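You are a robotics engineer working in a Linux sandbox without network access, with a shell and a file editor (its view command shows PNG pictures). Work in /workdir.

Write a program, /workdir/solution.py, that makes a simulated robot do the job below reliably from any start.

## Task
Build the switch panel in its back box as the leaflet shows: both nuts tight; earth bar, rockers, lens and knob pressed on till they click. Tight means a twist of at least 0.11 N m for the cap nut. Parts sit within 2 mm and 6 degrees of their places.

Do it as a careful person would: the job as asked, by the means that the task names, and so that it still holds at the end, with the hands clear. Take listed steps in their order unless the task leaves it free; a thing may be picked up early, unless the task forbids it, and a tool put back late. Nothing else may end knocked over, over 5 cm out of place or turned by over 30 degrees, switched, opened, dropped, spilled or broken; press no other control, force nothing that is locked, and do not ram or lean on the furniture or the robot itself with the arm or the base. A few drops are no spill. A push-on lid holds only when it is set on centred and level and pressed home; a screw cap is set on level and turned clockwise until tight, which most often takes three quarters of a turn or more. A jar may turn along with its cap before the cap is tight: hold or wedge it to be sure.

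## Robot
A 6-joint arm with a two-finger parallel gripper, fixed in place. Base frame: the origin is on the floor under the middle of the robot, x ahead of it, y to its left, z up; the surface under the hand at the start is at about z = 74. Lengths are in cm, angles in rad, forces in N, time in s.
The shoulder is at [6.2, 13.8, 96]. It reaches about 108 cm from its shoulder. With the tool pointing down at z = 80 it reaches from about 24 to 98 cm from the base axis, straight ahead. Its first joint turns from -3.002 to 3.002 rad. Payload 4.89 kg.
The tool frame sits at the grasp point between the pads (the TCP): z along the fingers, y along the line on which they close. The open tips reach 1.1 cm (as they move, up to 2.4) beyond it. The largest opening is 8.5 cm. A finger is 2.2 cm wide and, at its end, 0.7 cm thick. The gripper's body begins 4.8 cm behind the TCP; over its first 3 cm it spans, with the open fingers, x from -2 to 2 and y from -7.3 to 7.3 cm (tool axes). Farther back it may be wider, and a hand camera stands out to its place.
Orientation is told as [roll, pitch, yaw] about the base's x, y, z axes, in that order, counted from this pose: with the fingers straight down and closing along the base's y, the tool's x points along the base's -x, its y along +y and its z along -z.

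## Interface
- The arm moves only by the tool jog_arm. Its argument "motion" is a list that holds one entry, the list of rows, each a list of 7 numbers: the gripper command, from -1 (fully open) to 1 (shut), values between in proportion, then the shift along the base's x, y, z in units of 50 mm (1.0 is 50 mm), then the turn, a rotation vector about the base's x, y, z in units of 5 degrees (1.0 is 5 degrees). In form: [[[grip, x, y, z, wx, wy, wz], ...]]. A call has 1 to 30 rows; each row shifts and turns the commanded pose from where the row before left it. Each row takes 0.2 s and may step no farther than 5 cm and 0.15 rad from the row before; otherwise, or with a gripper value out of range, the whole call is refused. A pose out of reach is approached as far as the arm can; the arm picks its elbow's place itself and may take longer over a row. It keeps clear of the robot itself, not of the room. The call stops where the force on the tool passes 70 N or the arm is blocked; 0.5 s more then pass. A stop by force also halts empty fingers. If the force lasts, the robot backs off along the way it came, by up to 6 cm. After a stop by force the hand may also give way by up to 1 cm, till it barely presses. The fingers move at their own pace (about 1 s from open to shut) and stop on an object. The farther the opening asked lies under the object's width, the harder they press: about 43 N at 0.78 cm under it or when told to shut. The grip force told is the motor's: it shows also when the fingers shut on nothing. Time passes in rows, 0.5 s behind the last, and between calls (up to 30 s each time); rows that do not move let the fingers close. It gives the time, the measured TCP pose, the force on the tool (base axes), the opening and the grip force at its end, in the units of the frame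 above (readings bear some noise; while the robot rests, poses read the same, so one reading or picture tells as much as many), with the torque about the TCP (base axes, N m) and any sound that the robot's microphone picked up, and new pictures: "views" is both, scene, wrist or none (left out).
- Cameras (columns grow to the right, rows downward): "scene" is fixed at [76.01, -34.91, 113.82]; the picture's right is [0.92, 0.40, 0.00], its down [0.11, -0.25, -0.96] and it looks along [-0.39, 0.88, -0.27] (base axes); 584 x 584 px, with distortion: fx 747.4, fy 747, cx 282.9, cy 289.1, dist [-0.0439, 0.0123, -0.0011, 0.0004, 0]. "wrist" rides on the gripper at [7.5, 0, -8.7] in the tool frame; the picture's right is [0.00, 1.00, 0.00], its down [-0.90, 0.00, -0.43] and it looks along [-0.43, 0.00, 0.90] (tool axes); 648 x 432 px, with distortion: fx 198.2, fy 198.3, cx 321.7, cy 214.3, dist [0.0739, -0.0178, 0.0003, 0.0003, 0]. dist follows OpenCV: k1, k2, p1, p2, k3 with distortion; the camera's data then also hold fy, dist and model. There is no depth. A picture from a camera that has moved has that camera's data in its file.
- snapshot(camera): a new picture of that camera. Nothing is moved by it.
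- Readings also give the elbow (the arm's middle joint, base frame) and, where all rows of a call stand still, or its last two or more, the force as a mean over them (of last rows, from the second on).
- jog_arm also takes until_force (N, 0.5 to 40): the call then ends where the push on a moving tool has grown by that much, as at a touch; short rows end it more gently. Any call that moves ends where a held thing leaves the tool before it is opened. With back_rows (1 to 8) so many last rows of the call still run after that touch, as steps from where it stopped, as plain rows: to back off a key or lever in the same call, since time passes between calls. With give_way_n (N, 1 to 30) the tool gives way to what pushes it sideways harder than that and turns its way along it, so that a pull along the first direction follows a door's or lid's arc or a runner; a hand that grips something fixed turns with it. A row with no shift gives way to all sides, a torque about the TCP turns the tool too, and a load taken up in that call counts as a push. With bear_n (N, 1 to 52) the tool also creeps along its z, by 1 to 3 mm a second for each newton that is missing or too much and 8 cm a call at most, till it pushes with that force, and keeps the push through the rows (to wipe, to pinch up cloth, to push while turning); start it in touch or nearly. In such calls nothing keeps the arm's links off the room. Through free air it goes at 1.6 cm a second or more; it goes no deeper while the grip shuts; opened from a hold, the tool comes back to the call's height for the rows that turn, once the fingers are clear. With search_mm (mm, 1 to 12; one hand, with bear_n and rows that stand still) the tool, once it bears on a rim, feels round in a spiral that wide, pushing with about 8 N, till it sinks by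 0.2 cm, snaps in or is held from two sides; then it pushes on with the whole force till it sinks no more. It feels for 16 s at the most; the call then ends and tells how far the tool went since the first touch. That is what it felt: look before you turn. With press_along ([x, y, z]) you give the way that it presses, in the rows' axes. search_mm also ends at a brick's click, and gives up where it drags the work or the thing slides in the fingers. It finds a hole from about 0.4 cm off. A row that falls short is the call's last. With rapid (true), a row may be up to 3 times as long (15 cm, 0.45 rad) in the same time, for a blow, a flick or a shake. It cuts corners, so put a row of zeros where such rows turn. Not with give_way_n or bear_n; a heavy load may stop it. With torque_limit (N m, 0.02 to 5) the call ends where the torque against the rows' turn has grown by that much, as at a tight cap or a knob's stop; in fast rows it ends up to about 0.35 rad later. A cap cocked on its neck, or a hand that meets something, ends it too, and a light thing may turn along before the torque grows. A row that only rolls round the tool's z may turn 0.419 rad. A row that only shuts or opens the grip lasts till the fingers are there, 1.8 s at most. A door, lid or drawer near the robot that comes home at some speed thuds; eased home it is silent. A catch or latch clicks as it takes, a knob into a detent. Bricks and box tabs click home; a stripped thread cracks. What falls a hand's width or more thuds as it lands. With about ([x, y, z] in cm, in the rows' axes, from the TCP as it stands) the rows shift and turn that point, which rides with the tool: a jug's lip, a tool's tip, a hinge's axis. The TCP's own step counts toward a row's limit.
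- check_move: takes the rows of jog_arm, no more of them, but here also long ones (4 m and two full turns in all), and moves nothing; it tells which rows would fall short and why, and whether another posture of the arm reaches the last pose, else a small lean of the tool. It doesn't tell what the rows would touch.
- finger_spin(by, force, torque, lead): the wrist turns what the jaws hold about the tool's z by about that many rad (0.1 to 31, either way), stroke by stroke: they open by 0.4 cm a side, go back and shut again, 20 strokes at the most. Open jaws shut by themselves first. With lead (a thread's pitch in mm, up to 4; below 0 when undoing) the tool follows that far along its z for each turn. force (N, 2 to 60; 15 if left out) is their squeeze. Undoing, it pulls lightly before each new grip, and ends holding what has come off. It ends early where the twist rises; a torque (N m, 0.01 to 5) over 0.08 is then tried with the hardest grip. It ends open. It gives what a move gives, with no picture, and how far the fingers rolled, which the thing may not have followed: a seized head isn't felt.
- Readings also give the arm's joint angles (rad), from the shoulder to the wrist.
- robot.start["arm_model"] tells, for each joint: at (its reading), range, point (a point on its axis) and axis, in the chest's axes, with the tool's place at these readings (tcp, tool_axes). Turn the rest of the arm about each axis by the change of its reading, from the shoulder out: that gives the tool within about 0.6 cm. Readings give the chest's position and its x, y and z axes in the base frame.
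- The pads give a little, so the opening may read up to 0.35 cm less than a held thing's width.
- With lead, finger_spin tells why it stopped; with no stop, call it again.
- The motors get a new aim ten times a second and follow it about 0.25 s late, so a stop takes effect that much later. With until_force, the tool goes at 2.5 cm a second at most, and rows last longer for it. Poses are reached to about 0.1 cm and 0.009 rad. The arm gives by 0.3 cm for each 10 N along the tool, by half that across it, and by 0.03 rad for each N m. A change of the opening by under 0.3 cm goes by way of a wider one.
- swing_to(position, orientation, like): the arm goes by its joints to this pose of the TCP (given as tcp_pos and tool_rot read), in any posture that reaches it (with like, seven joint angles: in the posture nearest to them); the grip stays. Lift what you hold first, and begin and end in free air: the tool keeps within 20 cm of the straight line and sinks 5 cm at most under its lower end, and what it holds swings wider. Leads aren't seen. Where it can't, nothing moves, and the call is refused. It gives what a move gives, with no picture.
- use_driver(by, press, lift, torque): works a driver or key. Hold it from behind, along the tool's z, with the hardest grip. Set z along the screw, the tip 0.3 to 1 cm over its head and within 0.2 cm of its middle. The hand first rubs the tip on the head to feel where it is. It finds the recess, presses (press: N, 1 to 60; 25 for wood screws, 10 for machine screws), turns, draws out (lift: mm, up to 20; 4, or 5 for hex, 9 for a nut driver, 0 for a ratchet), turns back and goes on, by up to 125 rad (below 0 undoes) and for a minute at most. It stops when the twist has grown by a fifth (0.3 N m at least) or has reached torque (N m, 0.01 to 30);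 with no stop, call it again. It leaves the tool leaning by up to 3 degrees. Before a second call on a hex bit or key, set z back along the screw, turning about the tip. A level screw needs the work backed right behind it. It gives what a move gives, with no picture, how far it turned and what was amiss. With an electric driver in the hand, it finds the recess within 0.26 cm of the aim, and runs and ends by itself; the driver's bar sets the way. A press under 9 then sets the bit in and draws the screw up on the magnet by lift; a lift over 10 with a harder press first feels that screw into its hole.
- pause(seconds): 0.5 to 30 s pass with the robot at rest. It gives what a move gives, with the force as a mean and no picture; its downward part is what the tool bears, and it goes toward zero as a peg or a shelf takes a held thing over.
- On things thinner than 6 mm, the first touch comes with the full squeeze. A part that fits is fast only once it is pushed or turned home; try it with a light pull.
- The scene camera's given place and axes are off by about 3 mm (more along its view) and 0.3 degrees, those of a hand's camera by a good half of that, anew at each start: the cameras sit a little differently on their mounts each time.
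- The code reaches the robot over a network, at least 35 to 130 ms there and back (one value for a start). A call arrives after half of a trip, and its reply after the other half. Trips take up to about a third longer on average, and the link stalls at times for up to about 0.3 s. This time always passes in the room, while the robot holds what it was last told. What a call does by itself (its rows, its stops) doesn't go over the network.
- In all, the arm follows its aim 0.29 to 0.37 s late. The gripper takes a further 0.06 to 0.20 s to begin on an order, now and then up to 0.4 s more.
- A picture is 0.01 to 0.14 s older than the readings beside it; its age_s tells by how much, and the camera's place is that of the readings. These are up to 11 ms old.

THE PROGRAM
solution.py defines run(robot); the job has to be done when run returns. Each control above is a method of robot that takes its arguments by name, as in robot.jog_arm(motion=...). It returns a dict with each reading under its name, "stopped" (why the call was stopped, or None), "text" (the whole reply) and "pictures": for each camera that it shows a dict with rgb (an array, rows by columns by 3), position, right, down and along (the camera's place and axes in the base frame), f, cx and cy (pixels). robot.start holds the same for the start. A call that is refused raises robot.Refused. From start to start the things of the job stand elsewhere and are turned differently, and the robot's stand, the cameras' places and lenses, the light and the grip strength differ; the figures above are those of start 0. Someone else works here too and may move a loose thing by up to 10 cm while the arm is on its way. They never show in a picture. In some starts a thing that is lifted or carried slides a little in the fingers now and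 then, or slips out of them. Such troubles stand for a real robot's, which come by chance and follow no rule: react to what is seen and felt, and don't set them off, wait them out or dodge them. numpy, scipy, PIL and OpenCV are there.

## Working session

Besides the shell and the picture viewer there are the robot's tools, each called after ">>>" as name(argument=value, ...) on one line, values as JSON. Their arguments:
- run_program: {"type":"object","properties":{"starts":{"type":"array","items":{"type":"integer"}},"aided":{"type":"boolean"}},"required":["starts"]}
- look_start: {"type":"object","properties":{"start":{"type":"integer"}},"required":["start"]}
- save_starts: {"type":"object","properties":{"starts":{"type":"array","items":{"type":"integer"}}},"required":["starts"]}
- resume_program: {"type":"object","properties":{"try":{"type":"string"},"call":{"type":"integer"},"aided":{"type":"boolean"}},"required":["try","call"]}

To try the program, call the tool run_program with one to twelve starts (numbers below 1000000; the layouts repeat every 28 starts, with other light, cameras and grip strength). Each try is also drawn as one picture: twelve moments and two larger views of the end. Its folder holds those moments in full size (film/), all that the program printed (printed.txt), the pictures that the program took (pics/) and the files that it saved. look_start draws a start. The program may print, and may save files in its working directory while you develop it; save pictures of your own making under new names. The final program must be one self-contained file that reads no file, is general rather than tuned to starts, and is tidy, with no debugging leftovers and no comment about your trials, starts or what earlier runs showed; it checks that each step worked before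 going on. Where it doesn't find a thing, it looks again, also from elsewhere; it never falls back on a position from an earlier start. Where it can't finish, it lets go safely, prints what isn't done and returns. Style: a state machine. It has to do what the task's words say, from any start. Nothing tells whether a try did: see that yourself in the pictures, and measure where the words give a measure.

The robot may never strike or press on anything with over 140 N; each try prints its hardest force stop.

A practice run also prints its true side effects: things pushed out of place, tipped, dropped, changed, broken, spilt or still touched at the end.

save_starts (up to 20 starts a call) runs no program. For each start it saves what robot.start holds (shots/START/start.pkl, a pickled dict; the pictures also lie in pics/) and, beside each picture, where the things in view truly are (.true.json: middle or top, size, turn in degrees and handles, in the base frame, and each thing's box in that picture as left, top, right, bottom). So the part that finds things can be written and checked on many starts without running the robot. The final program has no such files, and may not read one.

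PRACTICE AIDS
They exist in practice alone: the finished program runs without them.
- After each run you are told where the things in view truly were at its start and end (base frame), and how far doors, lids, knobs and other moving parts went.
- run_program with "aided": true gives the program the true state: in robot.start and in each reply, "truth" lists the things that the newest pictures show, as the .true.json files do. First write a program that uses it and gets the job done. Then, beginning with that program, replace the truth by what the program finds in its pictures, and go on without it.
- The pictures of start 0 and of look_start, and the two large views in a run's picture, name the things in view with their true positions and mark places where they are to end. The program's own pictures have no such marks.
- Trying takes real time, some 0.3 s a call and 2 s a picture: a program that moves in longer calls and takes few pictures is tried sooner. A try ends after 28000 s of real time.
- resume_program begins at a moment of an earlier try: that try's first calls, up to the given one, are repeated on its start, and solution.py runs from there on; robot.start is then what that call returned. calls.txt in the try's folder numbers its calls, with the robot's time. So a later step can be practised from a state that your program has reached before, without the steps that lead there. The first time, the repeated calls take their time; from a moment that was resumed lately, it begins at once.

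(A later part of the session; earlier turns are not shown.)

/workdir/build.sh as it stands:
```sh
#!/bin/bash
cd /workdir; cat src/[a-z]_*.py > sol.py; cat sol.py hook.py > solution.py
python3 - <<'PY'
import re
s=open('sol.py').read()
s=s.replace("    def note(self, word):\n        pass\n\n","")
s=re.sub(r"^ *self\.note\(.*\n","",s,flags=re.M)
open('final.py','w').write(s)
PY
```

>>> run_program(starts=[260,261,262,263,264,265,266,267], aided=true)

```text
start 260: the program ran to its end; ended at 1182 s after 462 calls; force stops 0; side effects: none; picture: runs/038_start260/film.png
truly, at the start (base frame, cm): module grid middle [42.0, 47.1, 74.4], turned -58.0 degrees; lamp module middle [16.6, 65.9, 76.1], turned -49.0 degrees; switch module middle [31.7, 95.8, 75.7], turned -79.0 degrees; switch module middle [24.7, 73.4, 75.7], turned -33.0 degrees; switch module middle [29.9, 59.1, 75.7], turned 52.0 degrees; dimmer module middle [36.6, 80.8, 76.2], turned -169.0 degrees; outlet module middle [32.0, 87.6, 75.7], turned -127.0 degrees; cover plate middle [49.8, 68.0, 74.4], turned -50.0 degrees; earth bar middle [62.2, 50.3, 74.7], turned 101.0 degrees; cap nut middle [62.0, 60.1, 74.8], turned -175.0 degrees; cap nut middle [67.8, 35.8, 74.8], turned 138.0 degrees; rocker middle [75.8, 42.8, 74.7], turned 139.0 degrees; rocker middle [48.9, 31.4, 74.7], turned 40.0 degrees; rocker middle [63.8, 42.2, 74.7], turned 85.0 degrees; lamp lens middle [54.2, 37.3, 74.6], turned -109.0 degrees; dimmer knob middle [62.2, 31.9, 74.7], turned -122.0 degrees
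truly, at the end (base frame, cm): module grid middle [42.8, 61.1, 78.4], turned -45.0 degrees; lamp module middle [38.2, 65.7, 78.8], turned -45.0 degrees; switch module middle [43.7, 60.2, 78.4], turned -45.0 degrees; switch module middle [41.9, 62.0, 78.4], turned -45.0 degrees; switch module middle [40.1, 63.9, 78.4], turned 135.0 degrees; dimmer module middle [45.5, 58.4, 78.9], turned -45.0 degrees; outlet module middle [47.3, 56.5, 78.4], turned 135.0 degrees; cover plate middle [42.8, 61.1, 79.2], turned -45.0 degrees; cap nut middle [36.0, 68.0, 80.4], turned -54.0 degrees; cap nut middle [49.6, 54.4, 80.4], turned 54.0 degrees; rocker middle [41.9, 62.0, 80.4], turned -45.0 degrees; rocker middle [40.1, 63.9, 80.4], turned 135.0 degrees; rocker middle [43.7, 60.2, 80.4], turned 135.0 degrees; lamp lens middle [38.2, 65.7, 80.8], turned -4.0 degrees; dimmer knob middle [45.5, 58.4, 80.9], turned -2.0 degrees; back box middle [42.8, 61.2, 77.4], turned -45.0 degrees
  [459] choose -> WITHDRAW
  [462] withdraw -> DONE
The panel is built.
                                                                                                                                                                                                                                                                                                                                                                                                                                                                                                                                                                                                                                                                                                                                                                                                                                                                                                                                                                                                                                                                                                                                                                                                                                                                                                                                                                                          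                                                                                                                                                                                                                                                                                                                                                                                                                                                                                                                                                                                                                                                                                                                                                                                                                                                                                                                                                                                                                                                                                                      
calls 462 real 1453 cpu 33

start 261: the program ran to its end; ended at 1628 s after 693 calls; force stops 0; side effects: none; picture: runs/038_start261/film.png
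truly, at the start (base frame, cm): module grid middle [40.2, 57.1, 74.4], turned -48.0 degrees; lamp module middle [24.1, 73.6, 76.1], turned 75.0 degrees; switch module middle [39.9, 82.1, 75.7], turned -84.0 degrees; switch module middle [29.9, 83.8, 75.7], turned -162.0 degrees; switch module middle [38.1, 93.3, 75.7], turned -100.0 degrees; dimmer module middle [13.9, 75.1, 76.2], turned -1.0 degrees; outlet module middle [26.6, 59.1, 75.7], turned 42.0 degrees; cover plate middle [53.4, 72.5, 74.4], turned -48.0 degrees; earth bar middle [57.9, 48.8, 74.7], turned -22.0 degrees; cap nut middle [77.6, 49.7, 74.8], turned 167.0 degrees; cap nut middle [34.7, 49.6, 74.8], turned -177.0 degrees; rocker middle [69.0, 53.6, 74.7], turned -154.0 degrees; rocker middle [64.3, 51.0, 74.7], turned -50.0 degrees; rocker middle [65.0, 44.5, 74.7], turned 173.0 degrees; lamp lens middle [61.4, 38.8, 74.6], turned 32.0 degrees; dimmer knob middle [60.0, 54.5, 74.7], turned 15.0 degrees
truly, at the end (base frame, cm): module grid middle [46.3, 64.6, 78.4], turned -45.0 degrees; lamp module middle [41.7, 69.2, 78.8], turned 135.0 degrees; switch module middle [43.5, 67.4, 78.4], turned -45.0 degrees; switch module middle [45.4, 65.6, 78.4], turned 135.0 degrees; switch module middle [47.2, 63.7, 78.4], turned -45.0 degrees; dimmer module middle [49.1, 61.9, 78.9], turned 135.0 degrees; outlet module middle [50.9, 60.1, 78.4], turned -45.0 degrees; cover plate middle [46.3, 64.7, 79.2], turned -45.0 degrees; cap nut middle [39.5, 71.5, 80.4], turned -59.0 degrees; cap nut middle [53.1, 57.9, 80.4], turned 11.0 degrees; rocker middle [43.5, 67.4, 80.4], turned -45.0 degrees; rocker middle [47.2, 63.7, 80.4], turned 135.0 degrees; rocker middle [45.4, 65.6, 80.4], turned -45.0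 degrees; lamp lens middle [41.7, 69.2, 80.8], turned 137.0 degrees; dimmer knob middle [49.1, 61.9, 80.9], turned -31.0 degrees; back box middle [46.3, 64.7, 77.4], turned -45.0 degrees
  [690] choose -> WITHDRAW
  [693] withdraw -> DONE
The panel is built.
                                                                                                                                                                                                                                                                                                                                                                                                                                                                                                                                                                                                                                                                                                                                                                                                                                                                                                                                                                                                                                                                                                                                                                                                                                                                                                                                                                                                                                                                                                                                                                                                                                                                                                                                                                                                                                                                                                                                                                                                                                                                                                                                                                                                                             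                                                                                                                                                                                                                                                                   
calls 693 real 1836 cpu 70

start 262: the program ran to its end; ended at 1896 s after 813 calls; force stops 0; side effects: none; picture: runs/038_start262/film.png
truly, at the start (base frame, cm): module grid middle [18.7, 61.4, 74.4], turned 135.0 degrees; lamp module middle [10.9, 96.3, 76.1], turned -78.0 degrees; switch module middle [3.0, 71.0, 75.7], turned -145.0 degrees; switch module middle [11.9, 87.2, 75.7], turned 106.0 degrees; switch module middle [12.2, 76.9, 75.7], turned -152.0 degrees; dimmer module middle [27.1, 86.9, 76.2], turned 87.0 degrees; outlet module middle [-1.1, 83.3, 75.7], turned 49.0 degrees; cover plate middle [36.7, 75.4, 74.4], turned -45.0 degrees; earth bar middle [42.5, 36.7, 74.7], turned 163.0 degrees; cap nut middle [24.6, 64.4, 74.8], turned -3.0 degrees; cap nut middle [54.9, 53.7, 74.8], turned 51.0 degrees; rocker middle [32.5, 48.7, 74.7], turned -21.0 degrees; rocker middle [50.1, 57.2, 74.7], turned -29.0 degrees; rocker middle [50.4, 50.1, 74.7], turned -77.0 degrees; lamp lens middle [19.4, 51.5, 74.6], turned -28.0 degrees; dimmer knob middle [36.1, 52.2, 74.7], turned -154.0 degrees
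truly, at the end (base frame, cm): module grid middle [28.6, 68.3, 78.4], turned 135.0 degrees; lamp module middle [24.1, 72.9, 78.8], turned -45.0 degrees; switch module middle [25.9, 71.1, 78.4], turned -45.0 degrees; switch module middle [27.7, 69.2, 78.4], turned 135.0 degrees; switch module middle [29.6, 67.4, 78.4], turned -45.0 degrees; dimmer module middle [31.4, 65.5, 78.9], turned 135.0 degrees; outlet module middle [33.2, 63.7, 78.4], turned 135.0 degrees; cover plate middle [28.7, 68.2, 79.2], turned -45.0 degrees; cap nut middle [35.4, 61.5, 80.4], turned 107.0 degrees; cap nut middle [21.9, 75.1, 80.4], turned 179.0 degrees; rocker middle [27.7, 69.2, 80.4], turned 135.0 degrees; rocker middle [29.6, 67.4, 80.4], turned 135.0 degrees; rocker middle [25.9, 71.1, 80.4], turned -45.0 degrees; lamp lens middle [24.1, 72.9, 80.8], turned 47.0 degrees; dimmer knob middle [31.4, 65.5, 80.9], turned -112.0 degrees; back box middle [28.7, 68.3, 77.4], turned -45.0 degrees
  [810] choose -> WITHDRAW
  [813] withdraw -> DONE
The panel is built.
                                                                                                                                                                                                                                                                                                                                                                                                                                                                                                                                                                                                                                                                                                                                                                                                                                                                                                                                                                                                                                                                                                                                                                                                                                                                                                                                                                                       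                                                                                                                                                                                                                                                                                                                                                                                                                                                                                                                                                                                                                                                                                                                                                                                                                                                                                                                                                                                                                                                                                                         
calls 813 real 2119 cpu 65

start 263: the program ran to its end; ended at 1432 s after 578 calls; force stops 0; side effects: none; picture: runs/038_start263/film.png
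truly, at the start (base frame, cm): module grid middle [30.6, 55.6, 74.4], turned 131.0 degrees; lamp module middle [17.7, 71.1, 76.1], turned 175.0 degrees; switch module middle [3.4, 81.4, 75.7], turned -8.0 degrees; switch module middle [26.4, 95.6, 75.7], turned -11.0 degrees; switch module middle [18.3, 79.9, 75.7], turned -2.0 degrees; dimmer module middle [20.3, 89.1, 76.2], turned 75.0 degrees; outlet module middle [12.0, 77.5, 75.7], turned 35.0 degrees; cover plate middle [39.9, 77.4, 74.4], turned -40.0 degrees; earth bar middle [68.6, 51.6, 74.7], turned 157.0 degrees; cap nut middle [44.3, 53.1, 74.8], turned -163.0 degrees; cap nut middle [61.1, 52.9, 74.8], turned 107.0 degrees; rocker middle [58.9, 41.5, 74.7], turned 150.0 degrees; rocker middle [49.6, 46.3, 74.7], turned 165.0 degrees; rocker middle [53.2, 34.8, 74.7], turned -152.0 degrees; lamp lens middle [63.3, 49.7, 74.6], turned 124.0 degrees; dimmer knob middle [51.4, 62.7, 74.7], turned 148.0 degrees
truly, at the end (base frame, cm): module grid middle [35.7, 68.2, 78.4], turned 135.0 degrees; lamp module middle [31.2, 72.8, 78.8], turned -45.0 degrees; switch module middle [33.0, 71.0, 78.4], turned -45.0 degrees; switch module middle [36.6, 67.3, 78.4], turned 135.0 degrees; switch module middle [34.8, 69.2, 78.4], turned 135.0 degrees; dimmer module middle [38.5, 65.5, 78.9], turned 135.0 degrees; outlet module middle [40.3, 63.6, 78.4], turned 135.0 degrees; cover plate middle [35.7, 68.3, 79.2], turned -45.0 degrees; cap nut middle [29.0, 75.1, 80.4], turned -80.0 degrees; cap nut middle [42.5, 61.5, 80.4], turned 30.0 degrees; rocker middle [34.8, 69.2, 80.4], turned -45.0 degrees; rocker middle [36.6, 67.3, 80.4], turned -45.0 degrees; rocker middle [33.0, 71.0, 80.4], turned -45.0 degrees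; lamp lens middle [31.2, 72.8, 80.8], turned -131.0 degrees; dimmer knob middle [38.5, 65.5, 80.9], turned -122.0 degrees; back box middle [35.7, 68.3, 77.4], turned -45.0 degrees
  [575] choose -> WITHDRAW
  [578] withdraw -> DONE
The panel is built.
                                                                                                                                                                                                                                                                                                                                                                                                                                                                                                                                                                                                                                                                                                                                                                                                                                                                                                                                                                                                                                                                                                                                                                                                                                                                                                                                                                                                                                                                                                                                                                                                                                                                                                                                                                                                                                                                                                                                                                                                                                                                                                                                                                                                                                   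                                                                                                                                                                                                                                                             
calls 578 real 1675 cpu 42

start 264: the program ran to its end; ended at 1405 s after 530 calls; force stops 0; side effects: none; picture: runs/038_start264/film.png
truly, at the start (base frame, cm): module grid middle [39.8, 48.1, 74.4], turned 138.0 degrees; lamp module middle [54.9, 49.4, 76.1], turned -44.0 degrees; switch module middle [27.3, 80.0, 75.7], turned 149.0 degrees; switch module middle [24.2, 91.0, 75.7], turned 53.0 degrees; switch module middle [24.3, 63.5, 75.7], turned 104.0 degrees; dimmer module middle [38.6, 80.7, 76.2], turned 73.0 degrees; outlet module middle [17.6, 76.3, 75.7], turned -81.0 degrees; cover plate middle [50.4, 68.2, 74.4], turned -50.0 degrees; earth bar middle [64.8, 36.7, 74.7], turned -16.0 degrees; cap nut middle [29.5, 71.2, 74.8], turned -120.0 degrees; cap nut middle [59.5, 57.3, 74.8], turned -113.0 degrees; rocker middle [45.8, 31.6, 74.7], turned 180.0 degrees; rocker middle [60.3, 41.9, 74.7], turned 154.0 degrees; rocker middle [69.9, 43.1, 74.7], turned 42.0 degrees; lamp lens middle [67.4, 51.6, 74.6], turned -87.0 degrees; dimmer knob middle [50.9, 37.2, 74.7], turned 120.0 degrees
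truly, at the end (base frame, cm): module grid middle [42.8, 61.1, 78.4], turned 135.0 degrees; lamp module middle [38.1, 65.6, 78.8], turned 135.0 degrees; switch module middle [41.8, 62.0, 78.4], turned 135.0 degrees; switch module middle [43.6, 60.2, 78.4], turned 135.0 degrees; switch module middle [40.0, 63.9, 78.4], turned 135.0 degrees; dimmer module middle [45.5, 58.4, 78.9], turned 135.0 degrees; outlet module middle [47.4, 56.5, 78.4], turned 135.0 degrees; cover plate middle [42.7, 61.1, 79.2], turned -45.0 degrees; cap nut middle [35.9, 67.9, 80.4], turned -45.0 degrees; cap nut middle [49.6, 54.4, 80.4], turned 153.0 degrees; rocker middle [41.8, 62.0, 80.4], turned -45.0 degrees; rocker middle [43.6, 60.2, 80.4], turned -45.0 degrees; rocker middle [40.0, 63.9, 80.4], turned 135.0 degrees; lamp lens middle [38.1, 65.6, 80.8], turned 25.0 degrees; dimmer knob middle [45.5, 58.4, 80.9], turned 45.0 degrees; back box middle [42.8, 61.2, 77.4], turned -45.0 degrees
  [527] choose -> WITHDRAW
  [530] withdraw -> DONE
The panel is built.
                                                                                                                                                                                                                                                                                                                                                                                                                                                                                                                                                                                                                                                                                                                                                                                                                                                                                                                                                                                                                                                                                                                                                                                                                                                                                                                                                                                         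                                                                                                                                                                                                                                                                                                                                                                                                                                                                                                                                                                                                                                                                                                                                                                                                                                                                                                                                                                                                                                                                                                       
calls 530 real 1680 cpu 43

start 265: the program ran to its end; ended at 1873 s after 804 calls; force stops 0; side effects: none; picture: runs/038_start265/film.png
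truly, at the start (base frame, cm): module grid middle [28.7, 60.3, 74.4], turned -56.0 degrees; lamp module middle [21.7, 81.7, 76.1], turned -64.0 degrees; switch module middle [24.5, 93.6, 75.7], turned -137.0 degrees; switch module middle [18.7, 75.5, 75.7], turned -91.0 degrees; switch module middle [15.6, 85.0, 75.7], turned -153.0 degrees; dimmer module middle [28.8, 86.2, 76.2], turned 53.0 degrees; outlet module middle [12.6, 67.3, 75.7], turned 119.0 degrees; cover plate middle [46.8, 72.3, 74.4], turned -46.0 degrees; earth bar middle [57.2, 53.5, 74.7], turned 156.0 degrees; cap nut middle [51.2, 39.0, 74.8], turned 49.0 degrees; rocker middle [27.8, 79.9, 74.7], turned 176.0 degrees; rocker middle [39.4, 49.6, 74.7], turned -167.0 degrees; rocker middle [66.0, 40.6, 74.7], turned -86.0 degrees; lamp lens middle [33.6, 83.4, 74.6], turned 15.0 degrees; dimmer knob middle [73.2, 60.3, 74.7], turned 85.0 degrees; door lever middle [-20.1, 75.0, 102.1], turned to -0.0 degrees (shut 0.0, open 40.0)
truly, at the end (base frame, cm): module grid middle [39.3, 64.7, 78.4], turned -45.0 degrees; lamp module middle [34.7, 69.3, 78.8], turned -45.0 degrees; switch module middle [40.2, 63.8, 78.4], turned -45.0 degrees; switch module middle [38.4, 65.6, 78.4], turned -45.0 degrees; switch module middle [36.5, 67.5, 78.4], turned -45.0 degrees; dimmer module middle [42.1, 62.0, 78.9], turned 135.0 degrees; outlet module middle [43.9, 60.1, 78.4], turned 135.0 degrees; cover plate middle [39.3, 64.7, 79.2], turned -45.0 degrees; cap nut middle [32.5, 71.5, 80.4], turned 134.0 degrees; cap nut middle [46.1, 57.9, 80.4], turned -67.0 degrees; rocker middle [38.4, 65.6, 80.4], turned -45.0 degrees; rocker middle [36.5, 67.5, 80.4], turned -45.0 degrees; rocker middle [40.2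, 63.8, 80.4], turned -45.0 degrees; lamp lens middle [34.7, 69.3, 80.8], turned -55.0 degrees; dimmer knob middle [42.1, 62.0, 80.9], turned 160.0 degrees; back box middle [39.3, 64.7, 77.4], turned -45.0 degrees
truly, parts that move: door lever turns from 0 (shut) to 40 (open) degrees: -0 at the start, -0 to -0 on the way, -0 at the end
  [801] choose -> WITHDRAW
  [804] withdraw -> DONE
The panel is built.
                                                                                                                                                                                                                                                                                                                                                                                                                                                                                                                                                                                                                                                                                                                                                                                                                                                                                                                                                                                                                                                                                                                                                                                                                                                                                                                                                                                                                                                                                                                                                                                                                                                                                                                                                                                                                                                                                                                                                                                                                                                                 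                                                                                                                                                                                                                                                                                                                                                                                                                               
calls 804 real 2048 cpu 67

start 266: the program ran to its end; ended at 1341 s after 528 calls; force stops 0; side effects: none; picture: runs/038_start266/film.png
truly, at the start (base frame, cm): module grid middle [42.6, 51.6, 74.4], turned -41.0 degrees; lamp module middle [34.4, 48.5, 76.1], turned -128.0 degrees; switch module middle [27.7, 70.0, 75.7], turned 64.0 degrees; switch module middle [25.5, 88.1, 75.7], turned 37.0 degrees; switch module middle [21.4, 75.3, 75.7], turned -32.0 degrees; dimmer module middle [38.4, 84.2, 76.2], turned 137.0 degrees; outlet module middle [23.8, 82.0, 75.7], turned -172.0 degrees; cover plate middle [51.4, 71.7, 74.4], turned 141.0 degrees; earth bar middle [66.6, 56.3, 74.7], turned 2.0 degrees; cap nut middle [27.0, 61.3, 74.8], turned 1.0 degrees; cap nut middle [67.1, 40.2, 74.8], turned 79.0 degrees; rocker middle [61.8, 50.7, 74.7], turned -80.0 degrees; rocker middle [73.3, 51.8, 74.7], turned -55.0 degrees; rocker middle [43.4, 40.2, 74.7], turned -179.0 degrees; lamp lens middle [51.3, 36.5, 74.6], turned -4.0 degrees; dimmer knob middle [61.2, 38.1, 74.7], turned -76.0 degrees
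truly, at the end (base frame, cm): module grid middle [46.3, 64.7, 78.4], turned 135.0 degrees; lamp module middle [41.8, 69.3, 78.8], turned -45.0 degrees; switch module middle [43.6, 67.5, 78.4], turned 135.0 degrees; switch module middle [45.4, 65.7, 78.4], turned 135.0 degrees; switch module middle [47.2, 63.8, 78.4], turned -45.0 degrees; dimmer module middle [49.1, 61.9, 78.9], turned 135.0 degrees; outlet module middle [51.0, 60.1, 78.4], turned 135.0 degrees; cover plate middle [46.3, 64.7, 79.2], turned 135.0 degrees; cap nut middle [39.5, 71.5, 80.4], turned 99.0 degrees; cap nut middle [53.1, 57.9, 80.4], turned -14.0 degrees; rocker middle [47.2, 63.8, 80.4], turned -45.0 degrees; rocker middle [45.4, 65.7, 80.4], turned 135.0 degrees; rocker middle [43.6, 67.5, 80.4], turned -45.0 degrees; lamp lens middle [41.8, 69.3, 80.8], turned 101.0 degrees; dimmer knob middle [49.1, 61.9, 80.9], turned 29.0 degrees; back box middle [46.3, 64.7, 77.4], turned -45.0 degrees
  [525] choose -> WITHDRAW
  [528] withdraw -> DONE
The panel is built.
                                                                                                                                                                                                                                                                                                                                                                                                                                                                                                                                                                                                                                                                                                                                                                                                                                                                                                                                                                                                                                                                                                                                                                                                                                                                                                                                                                                         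                                                                                                                                                                                                                                                                                                                                                                                                                                                                                                                                                                                                                                                                                                                                                                                                                                                                                                                                                                                                                                                                                                       
calls 528 real 1586 cpu 39

start 267: the program ran to its end; ended at 1358 s after 548 calls; force stops 0; side effects: none; picture: runs/038_start267/film.png
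truly, at the start (base frame, cm): module grid middle [28.7, 46.1, 74.4], turned -48.0 degrees; lamp module middle [29.3, 74.7, 76.1], turned -56.0 degrees; switch module middle [23.6, 77.9, 75.7], turned -136.0 degrees; switch module middle [19.3, 69.8, 75.7], turned 3.0 degrees; switch module middle [35.3, 89.8, 75.7], turned 133.0 degrees; dimmer module middle [6.3, 71.5, 76.2], turned -126.0 degrees; outlet module middle [12.2, 74.6, 75.7], turned 70.0 degrees; cover plate middle [44.6, 66.5, 74.4], turned -43.0 degrees; earth bar middle [32.0, 55.1, 74.7], turned 137.0 degrees; cap nut middle [41.0, 42.9, 74.8], turned 125.0 degrees; cap nut middle [42.6, 37.8, 74.8], turned -109.0 degrees; rocker middle [50.6, 37.9, 74.7], turned 150.0 degrees; rocker middle [58.0, 43.2, 74.7], turned -86.0 degrees; rocker middle [62.2, 32.8, 74.7], turned 158.0 degrees; lamp lens middle [42.5, 31.9, 74.6], turned -17.0 degrees; dimmer knob middle [46.1, 27.8, 74.7], turned 141.0 degrees
truly, at the end (base frame, cm): module grid middle [39.3, 57.6, 78.4], turned -45.0 degrees; lamp module middle [34.7, 62.2, 78.8], turned -45.0 degrees; switch module middle [36.4, 60.4, 78.4], turned -45.0 degrees; switch module middle [38.4, 58.5, 78.4], turned 135.0 degrees; switch module middle [40.2, 56.7, 78.4], turned -45.0 degrees; dimmer module middle [42.0, 54.8, 78.9], turned -45.0 degrees; outlet module middle [43.8, 53.1, 78.4], turned -45.0 degrees; cover plate middle [39.3, 57.5, 79.2], turned -45.0 degrees; cap nut middle [46.1, 50.8, 80.4], turned -37.0 degrees; cap nut middle [32.5, 64.4, 80.4], turned 20.0 degrees; rocker middle [36.4, 60.4, 80.4], turned -45.0 degrees; rocker middle [38.4, 58.5, 80.4], turned -45.0 degrees; rocker middle [40.2, 56.7, 80.4], turned -45.0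 degrees; lamp lens middle [34.7, 62.2, 80.8], turned 88.0 degrees; dimmer knob middle [42.0, 54.8, 80.9], turned 81.0 degrees; back box middle [39.3, 57.6, 77.4], turned -45.0 degrees
  [545] choose -> WITHDRAW
  [548] withdraw -> DONE
The panel is built.
                                                                                                                                                                                                                                                                                                                                                                                                                                                                                                                                                                                                                                                                                                                                                                                                                                                                                                                                                                                                                                                                                                                                                                                                                                                                                                                                                                                                                                                                                                                                                                                                                                                                                                                                                                                                                                                                                                                                                                                                                                                                                                                                                                                                                               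                                                                                                                                                                                                                                                                 
calls 548 real 1579 cpu 42
```

```bash
cd /workdir && cp safe_034.py solution.py; for s in 260 261 262 263 264 265 266 267; do echo "== $s: SAG $(grep -c '^SAG' runs/038_start$s/printed.txt) slips $(grep -c slipped runs/038_start$s/printed.txt) | $(grep -o 'tug [-0-9.]*' runs/038_start$s/printed.txt | tr '\n' ' ') | $(grep -o '[a-z]* -> [A-Z_]*' runs/038_start$s/printed.txt | sort | uniq -c | grep -v 'locate\|WITHDRAW\|withdraw' | awk '{printf "%s:%s>%s ", $1,$2,$4}')"; done; grep -h "slipped" runs/038_start*/printed.txt | sort | uniq -c
```

```text
== 260: SAG 16 slips 0 | tug 0.31 tug - tug 3.48 tug -  | 1:carry>PARK 1:grasp>TIGHTEN 2:insert>TUG 1:survey>CHOOSE 1:tug>CHOOSE 1:tug>PARK 
== 261: SAG 16 slips 2 | tug 0.04 tug - tug -0.20 tug -  | 1:carry>CHOOSE 2:carry>PARK 1:carry>SEARCH 3:grasp>SEARCH 2:insert>TUG 4:search>CHOOSE 1:survey>CHOOSE 2:tug>PARK 
== 262: SAG 16 slips 2 |  | 2:approach>CHOOSE 8:carry>PARK 2:carry>SEARCH 1:grasp>CHOOSE 2:search>CHOOSE 1:survey>CHOOSE 
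== 263: SAG 16 slips 1 | tug 0.04 tug -  | 1:carry>PARK 1:carry>SEARCH 2:insert>PARK 1:insert>TUG 1:search>CHOOSE 1:survey>CHOOSE 1:tug>PARK 
== 264: SAG 16 slips 1 | tug 0.22 tug - tug 4.63 tug -  | 1:carry>PARK 1:carry>SEARCH 1:grasp>TIGHTEN 2:insert>TUG 1:search>CHOOSE 1:survey>CHOOSE 1:tug>CHOOSE 1:tug>PARK 
== 265: SAG 16 slips 1 | tug 3.20 tug -  | 1:approach>SURVEY 4:carry>PARK 1:grasp>CHOOSE 3:grasp>SEARCH 1:grasp>SURVEY 1:grasp>TIGHTEN 1:insert>CHOOSE 1:insert>TUG 3:search>CHOOSE 3:survey>CHOOSE 1:tug>CHOOSE 
== 266: SAG 16 slips 0 | tug 0.30 tug -  | 3:carry>PARK 1:insert>TUG 1:survey>CHOOSE 1:tug>PARK 
== 267: SAG 16 slips 0 | tug 0.44 tug -  | 1:approach>CHOOSE 4:carry>PARK 1:insert>TUG 1:survey>CHOOSE 1:tug>PARK 
      3 The grid slipped out of the fingers.
      1 The lens slipped out of the fingers.
      1 The outlet slipped out of the fingers.
      1 The rocker slipped out of the fingers.
      1 The switch slipped out of the fingers.
```

```bash
cd /workdir && ./build.sh && cp final.py solution.py && python3 -c "import solution" && awk 'length>120' solution.py | wc -l; grep -n "note(\|pickle\|open(\|truth" solution.py; diff safe_034.py solution.py; md5sum solution.py; cp solution.py cand_c.py; rm -rf src_v28; cp -r src src_v28
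```

```text
0
1350a1351,1355
>     def load(self):
>         """How hard something pulls the tool down."""
>         self._take(self.robot.pause(seconds=1))
>         return -self.reply['mean force'][2]
> 
1376a1382
>     TUG = auto()
1721,1722c1727,1728
<                     if self.part.kind is NUT and self.over_place(self.part.pose, 0.1):
<                         return State.TIGHTEN        # the thread holds it already: it would lift the box
---
>                     if self.part.kind.upright is NUT and self.over_place(self.part.pose, 1.5):
>                         return State.TUG if self.part.kind.vague else State.TIGHTEN
1841d1846
<         arm.move(self.fitting_tool(max(kind.entry, 4.2) + 1.0), 0.5)
1842a1848,1850
>         if kind is NUT:
>             return State.TUG
>         arm.move(self.fitting_tool(max(kind.entry, 4.2) + 1.0), 0.5)
1843a1852,1867
> 
>     def tug(self):
>         """Tries a nut at its stud with a light pull. One that is caught would lift the box: it is gripped anew."""
>         arm, start = self.arm, self.arm.aim
>         arm.ease()
>         arm.rise(0.5)
>         load = arm.load()
>         if not self.holding():
>             return self.lost()
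>         if load < 1.6:
>             return State.PARK
>         arm.move(start, 0.25)
>         self.let_go(1.0)
>         arm.rise(3.0)
>         self.part.kind, self.part.pose, self.part.sure = NUT, self.place(NUT.unpressed), True
>         return State.CHOOSE
a0761f959820d37329cea2f26d1e908a  solution.py
```

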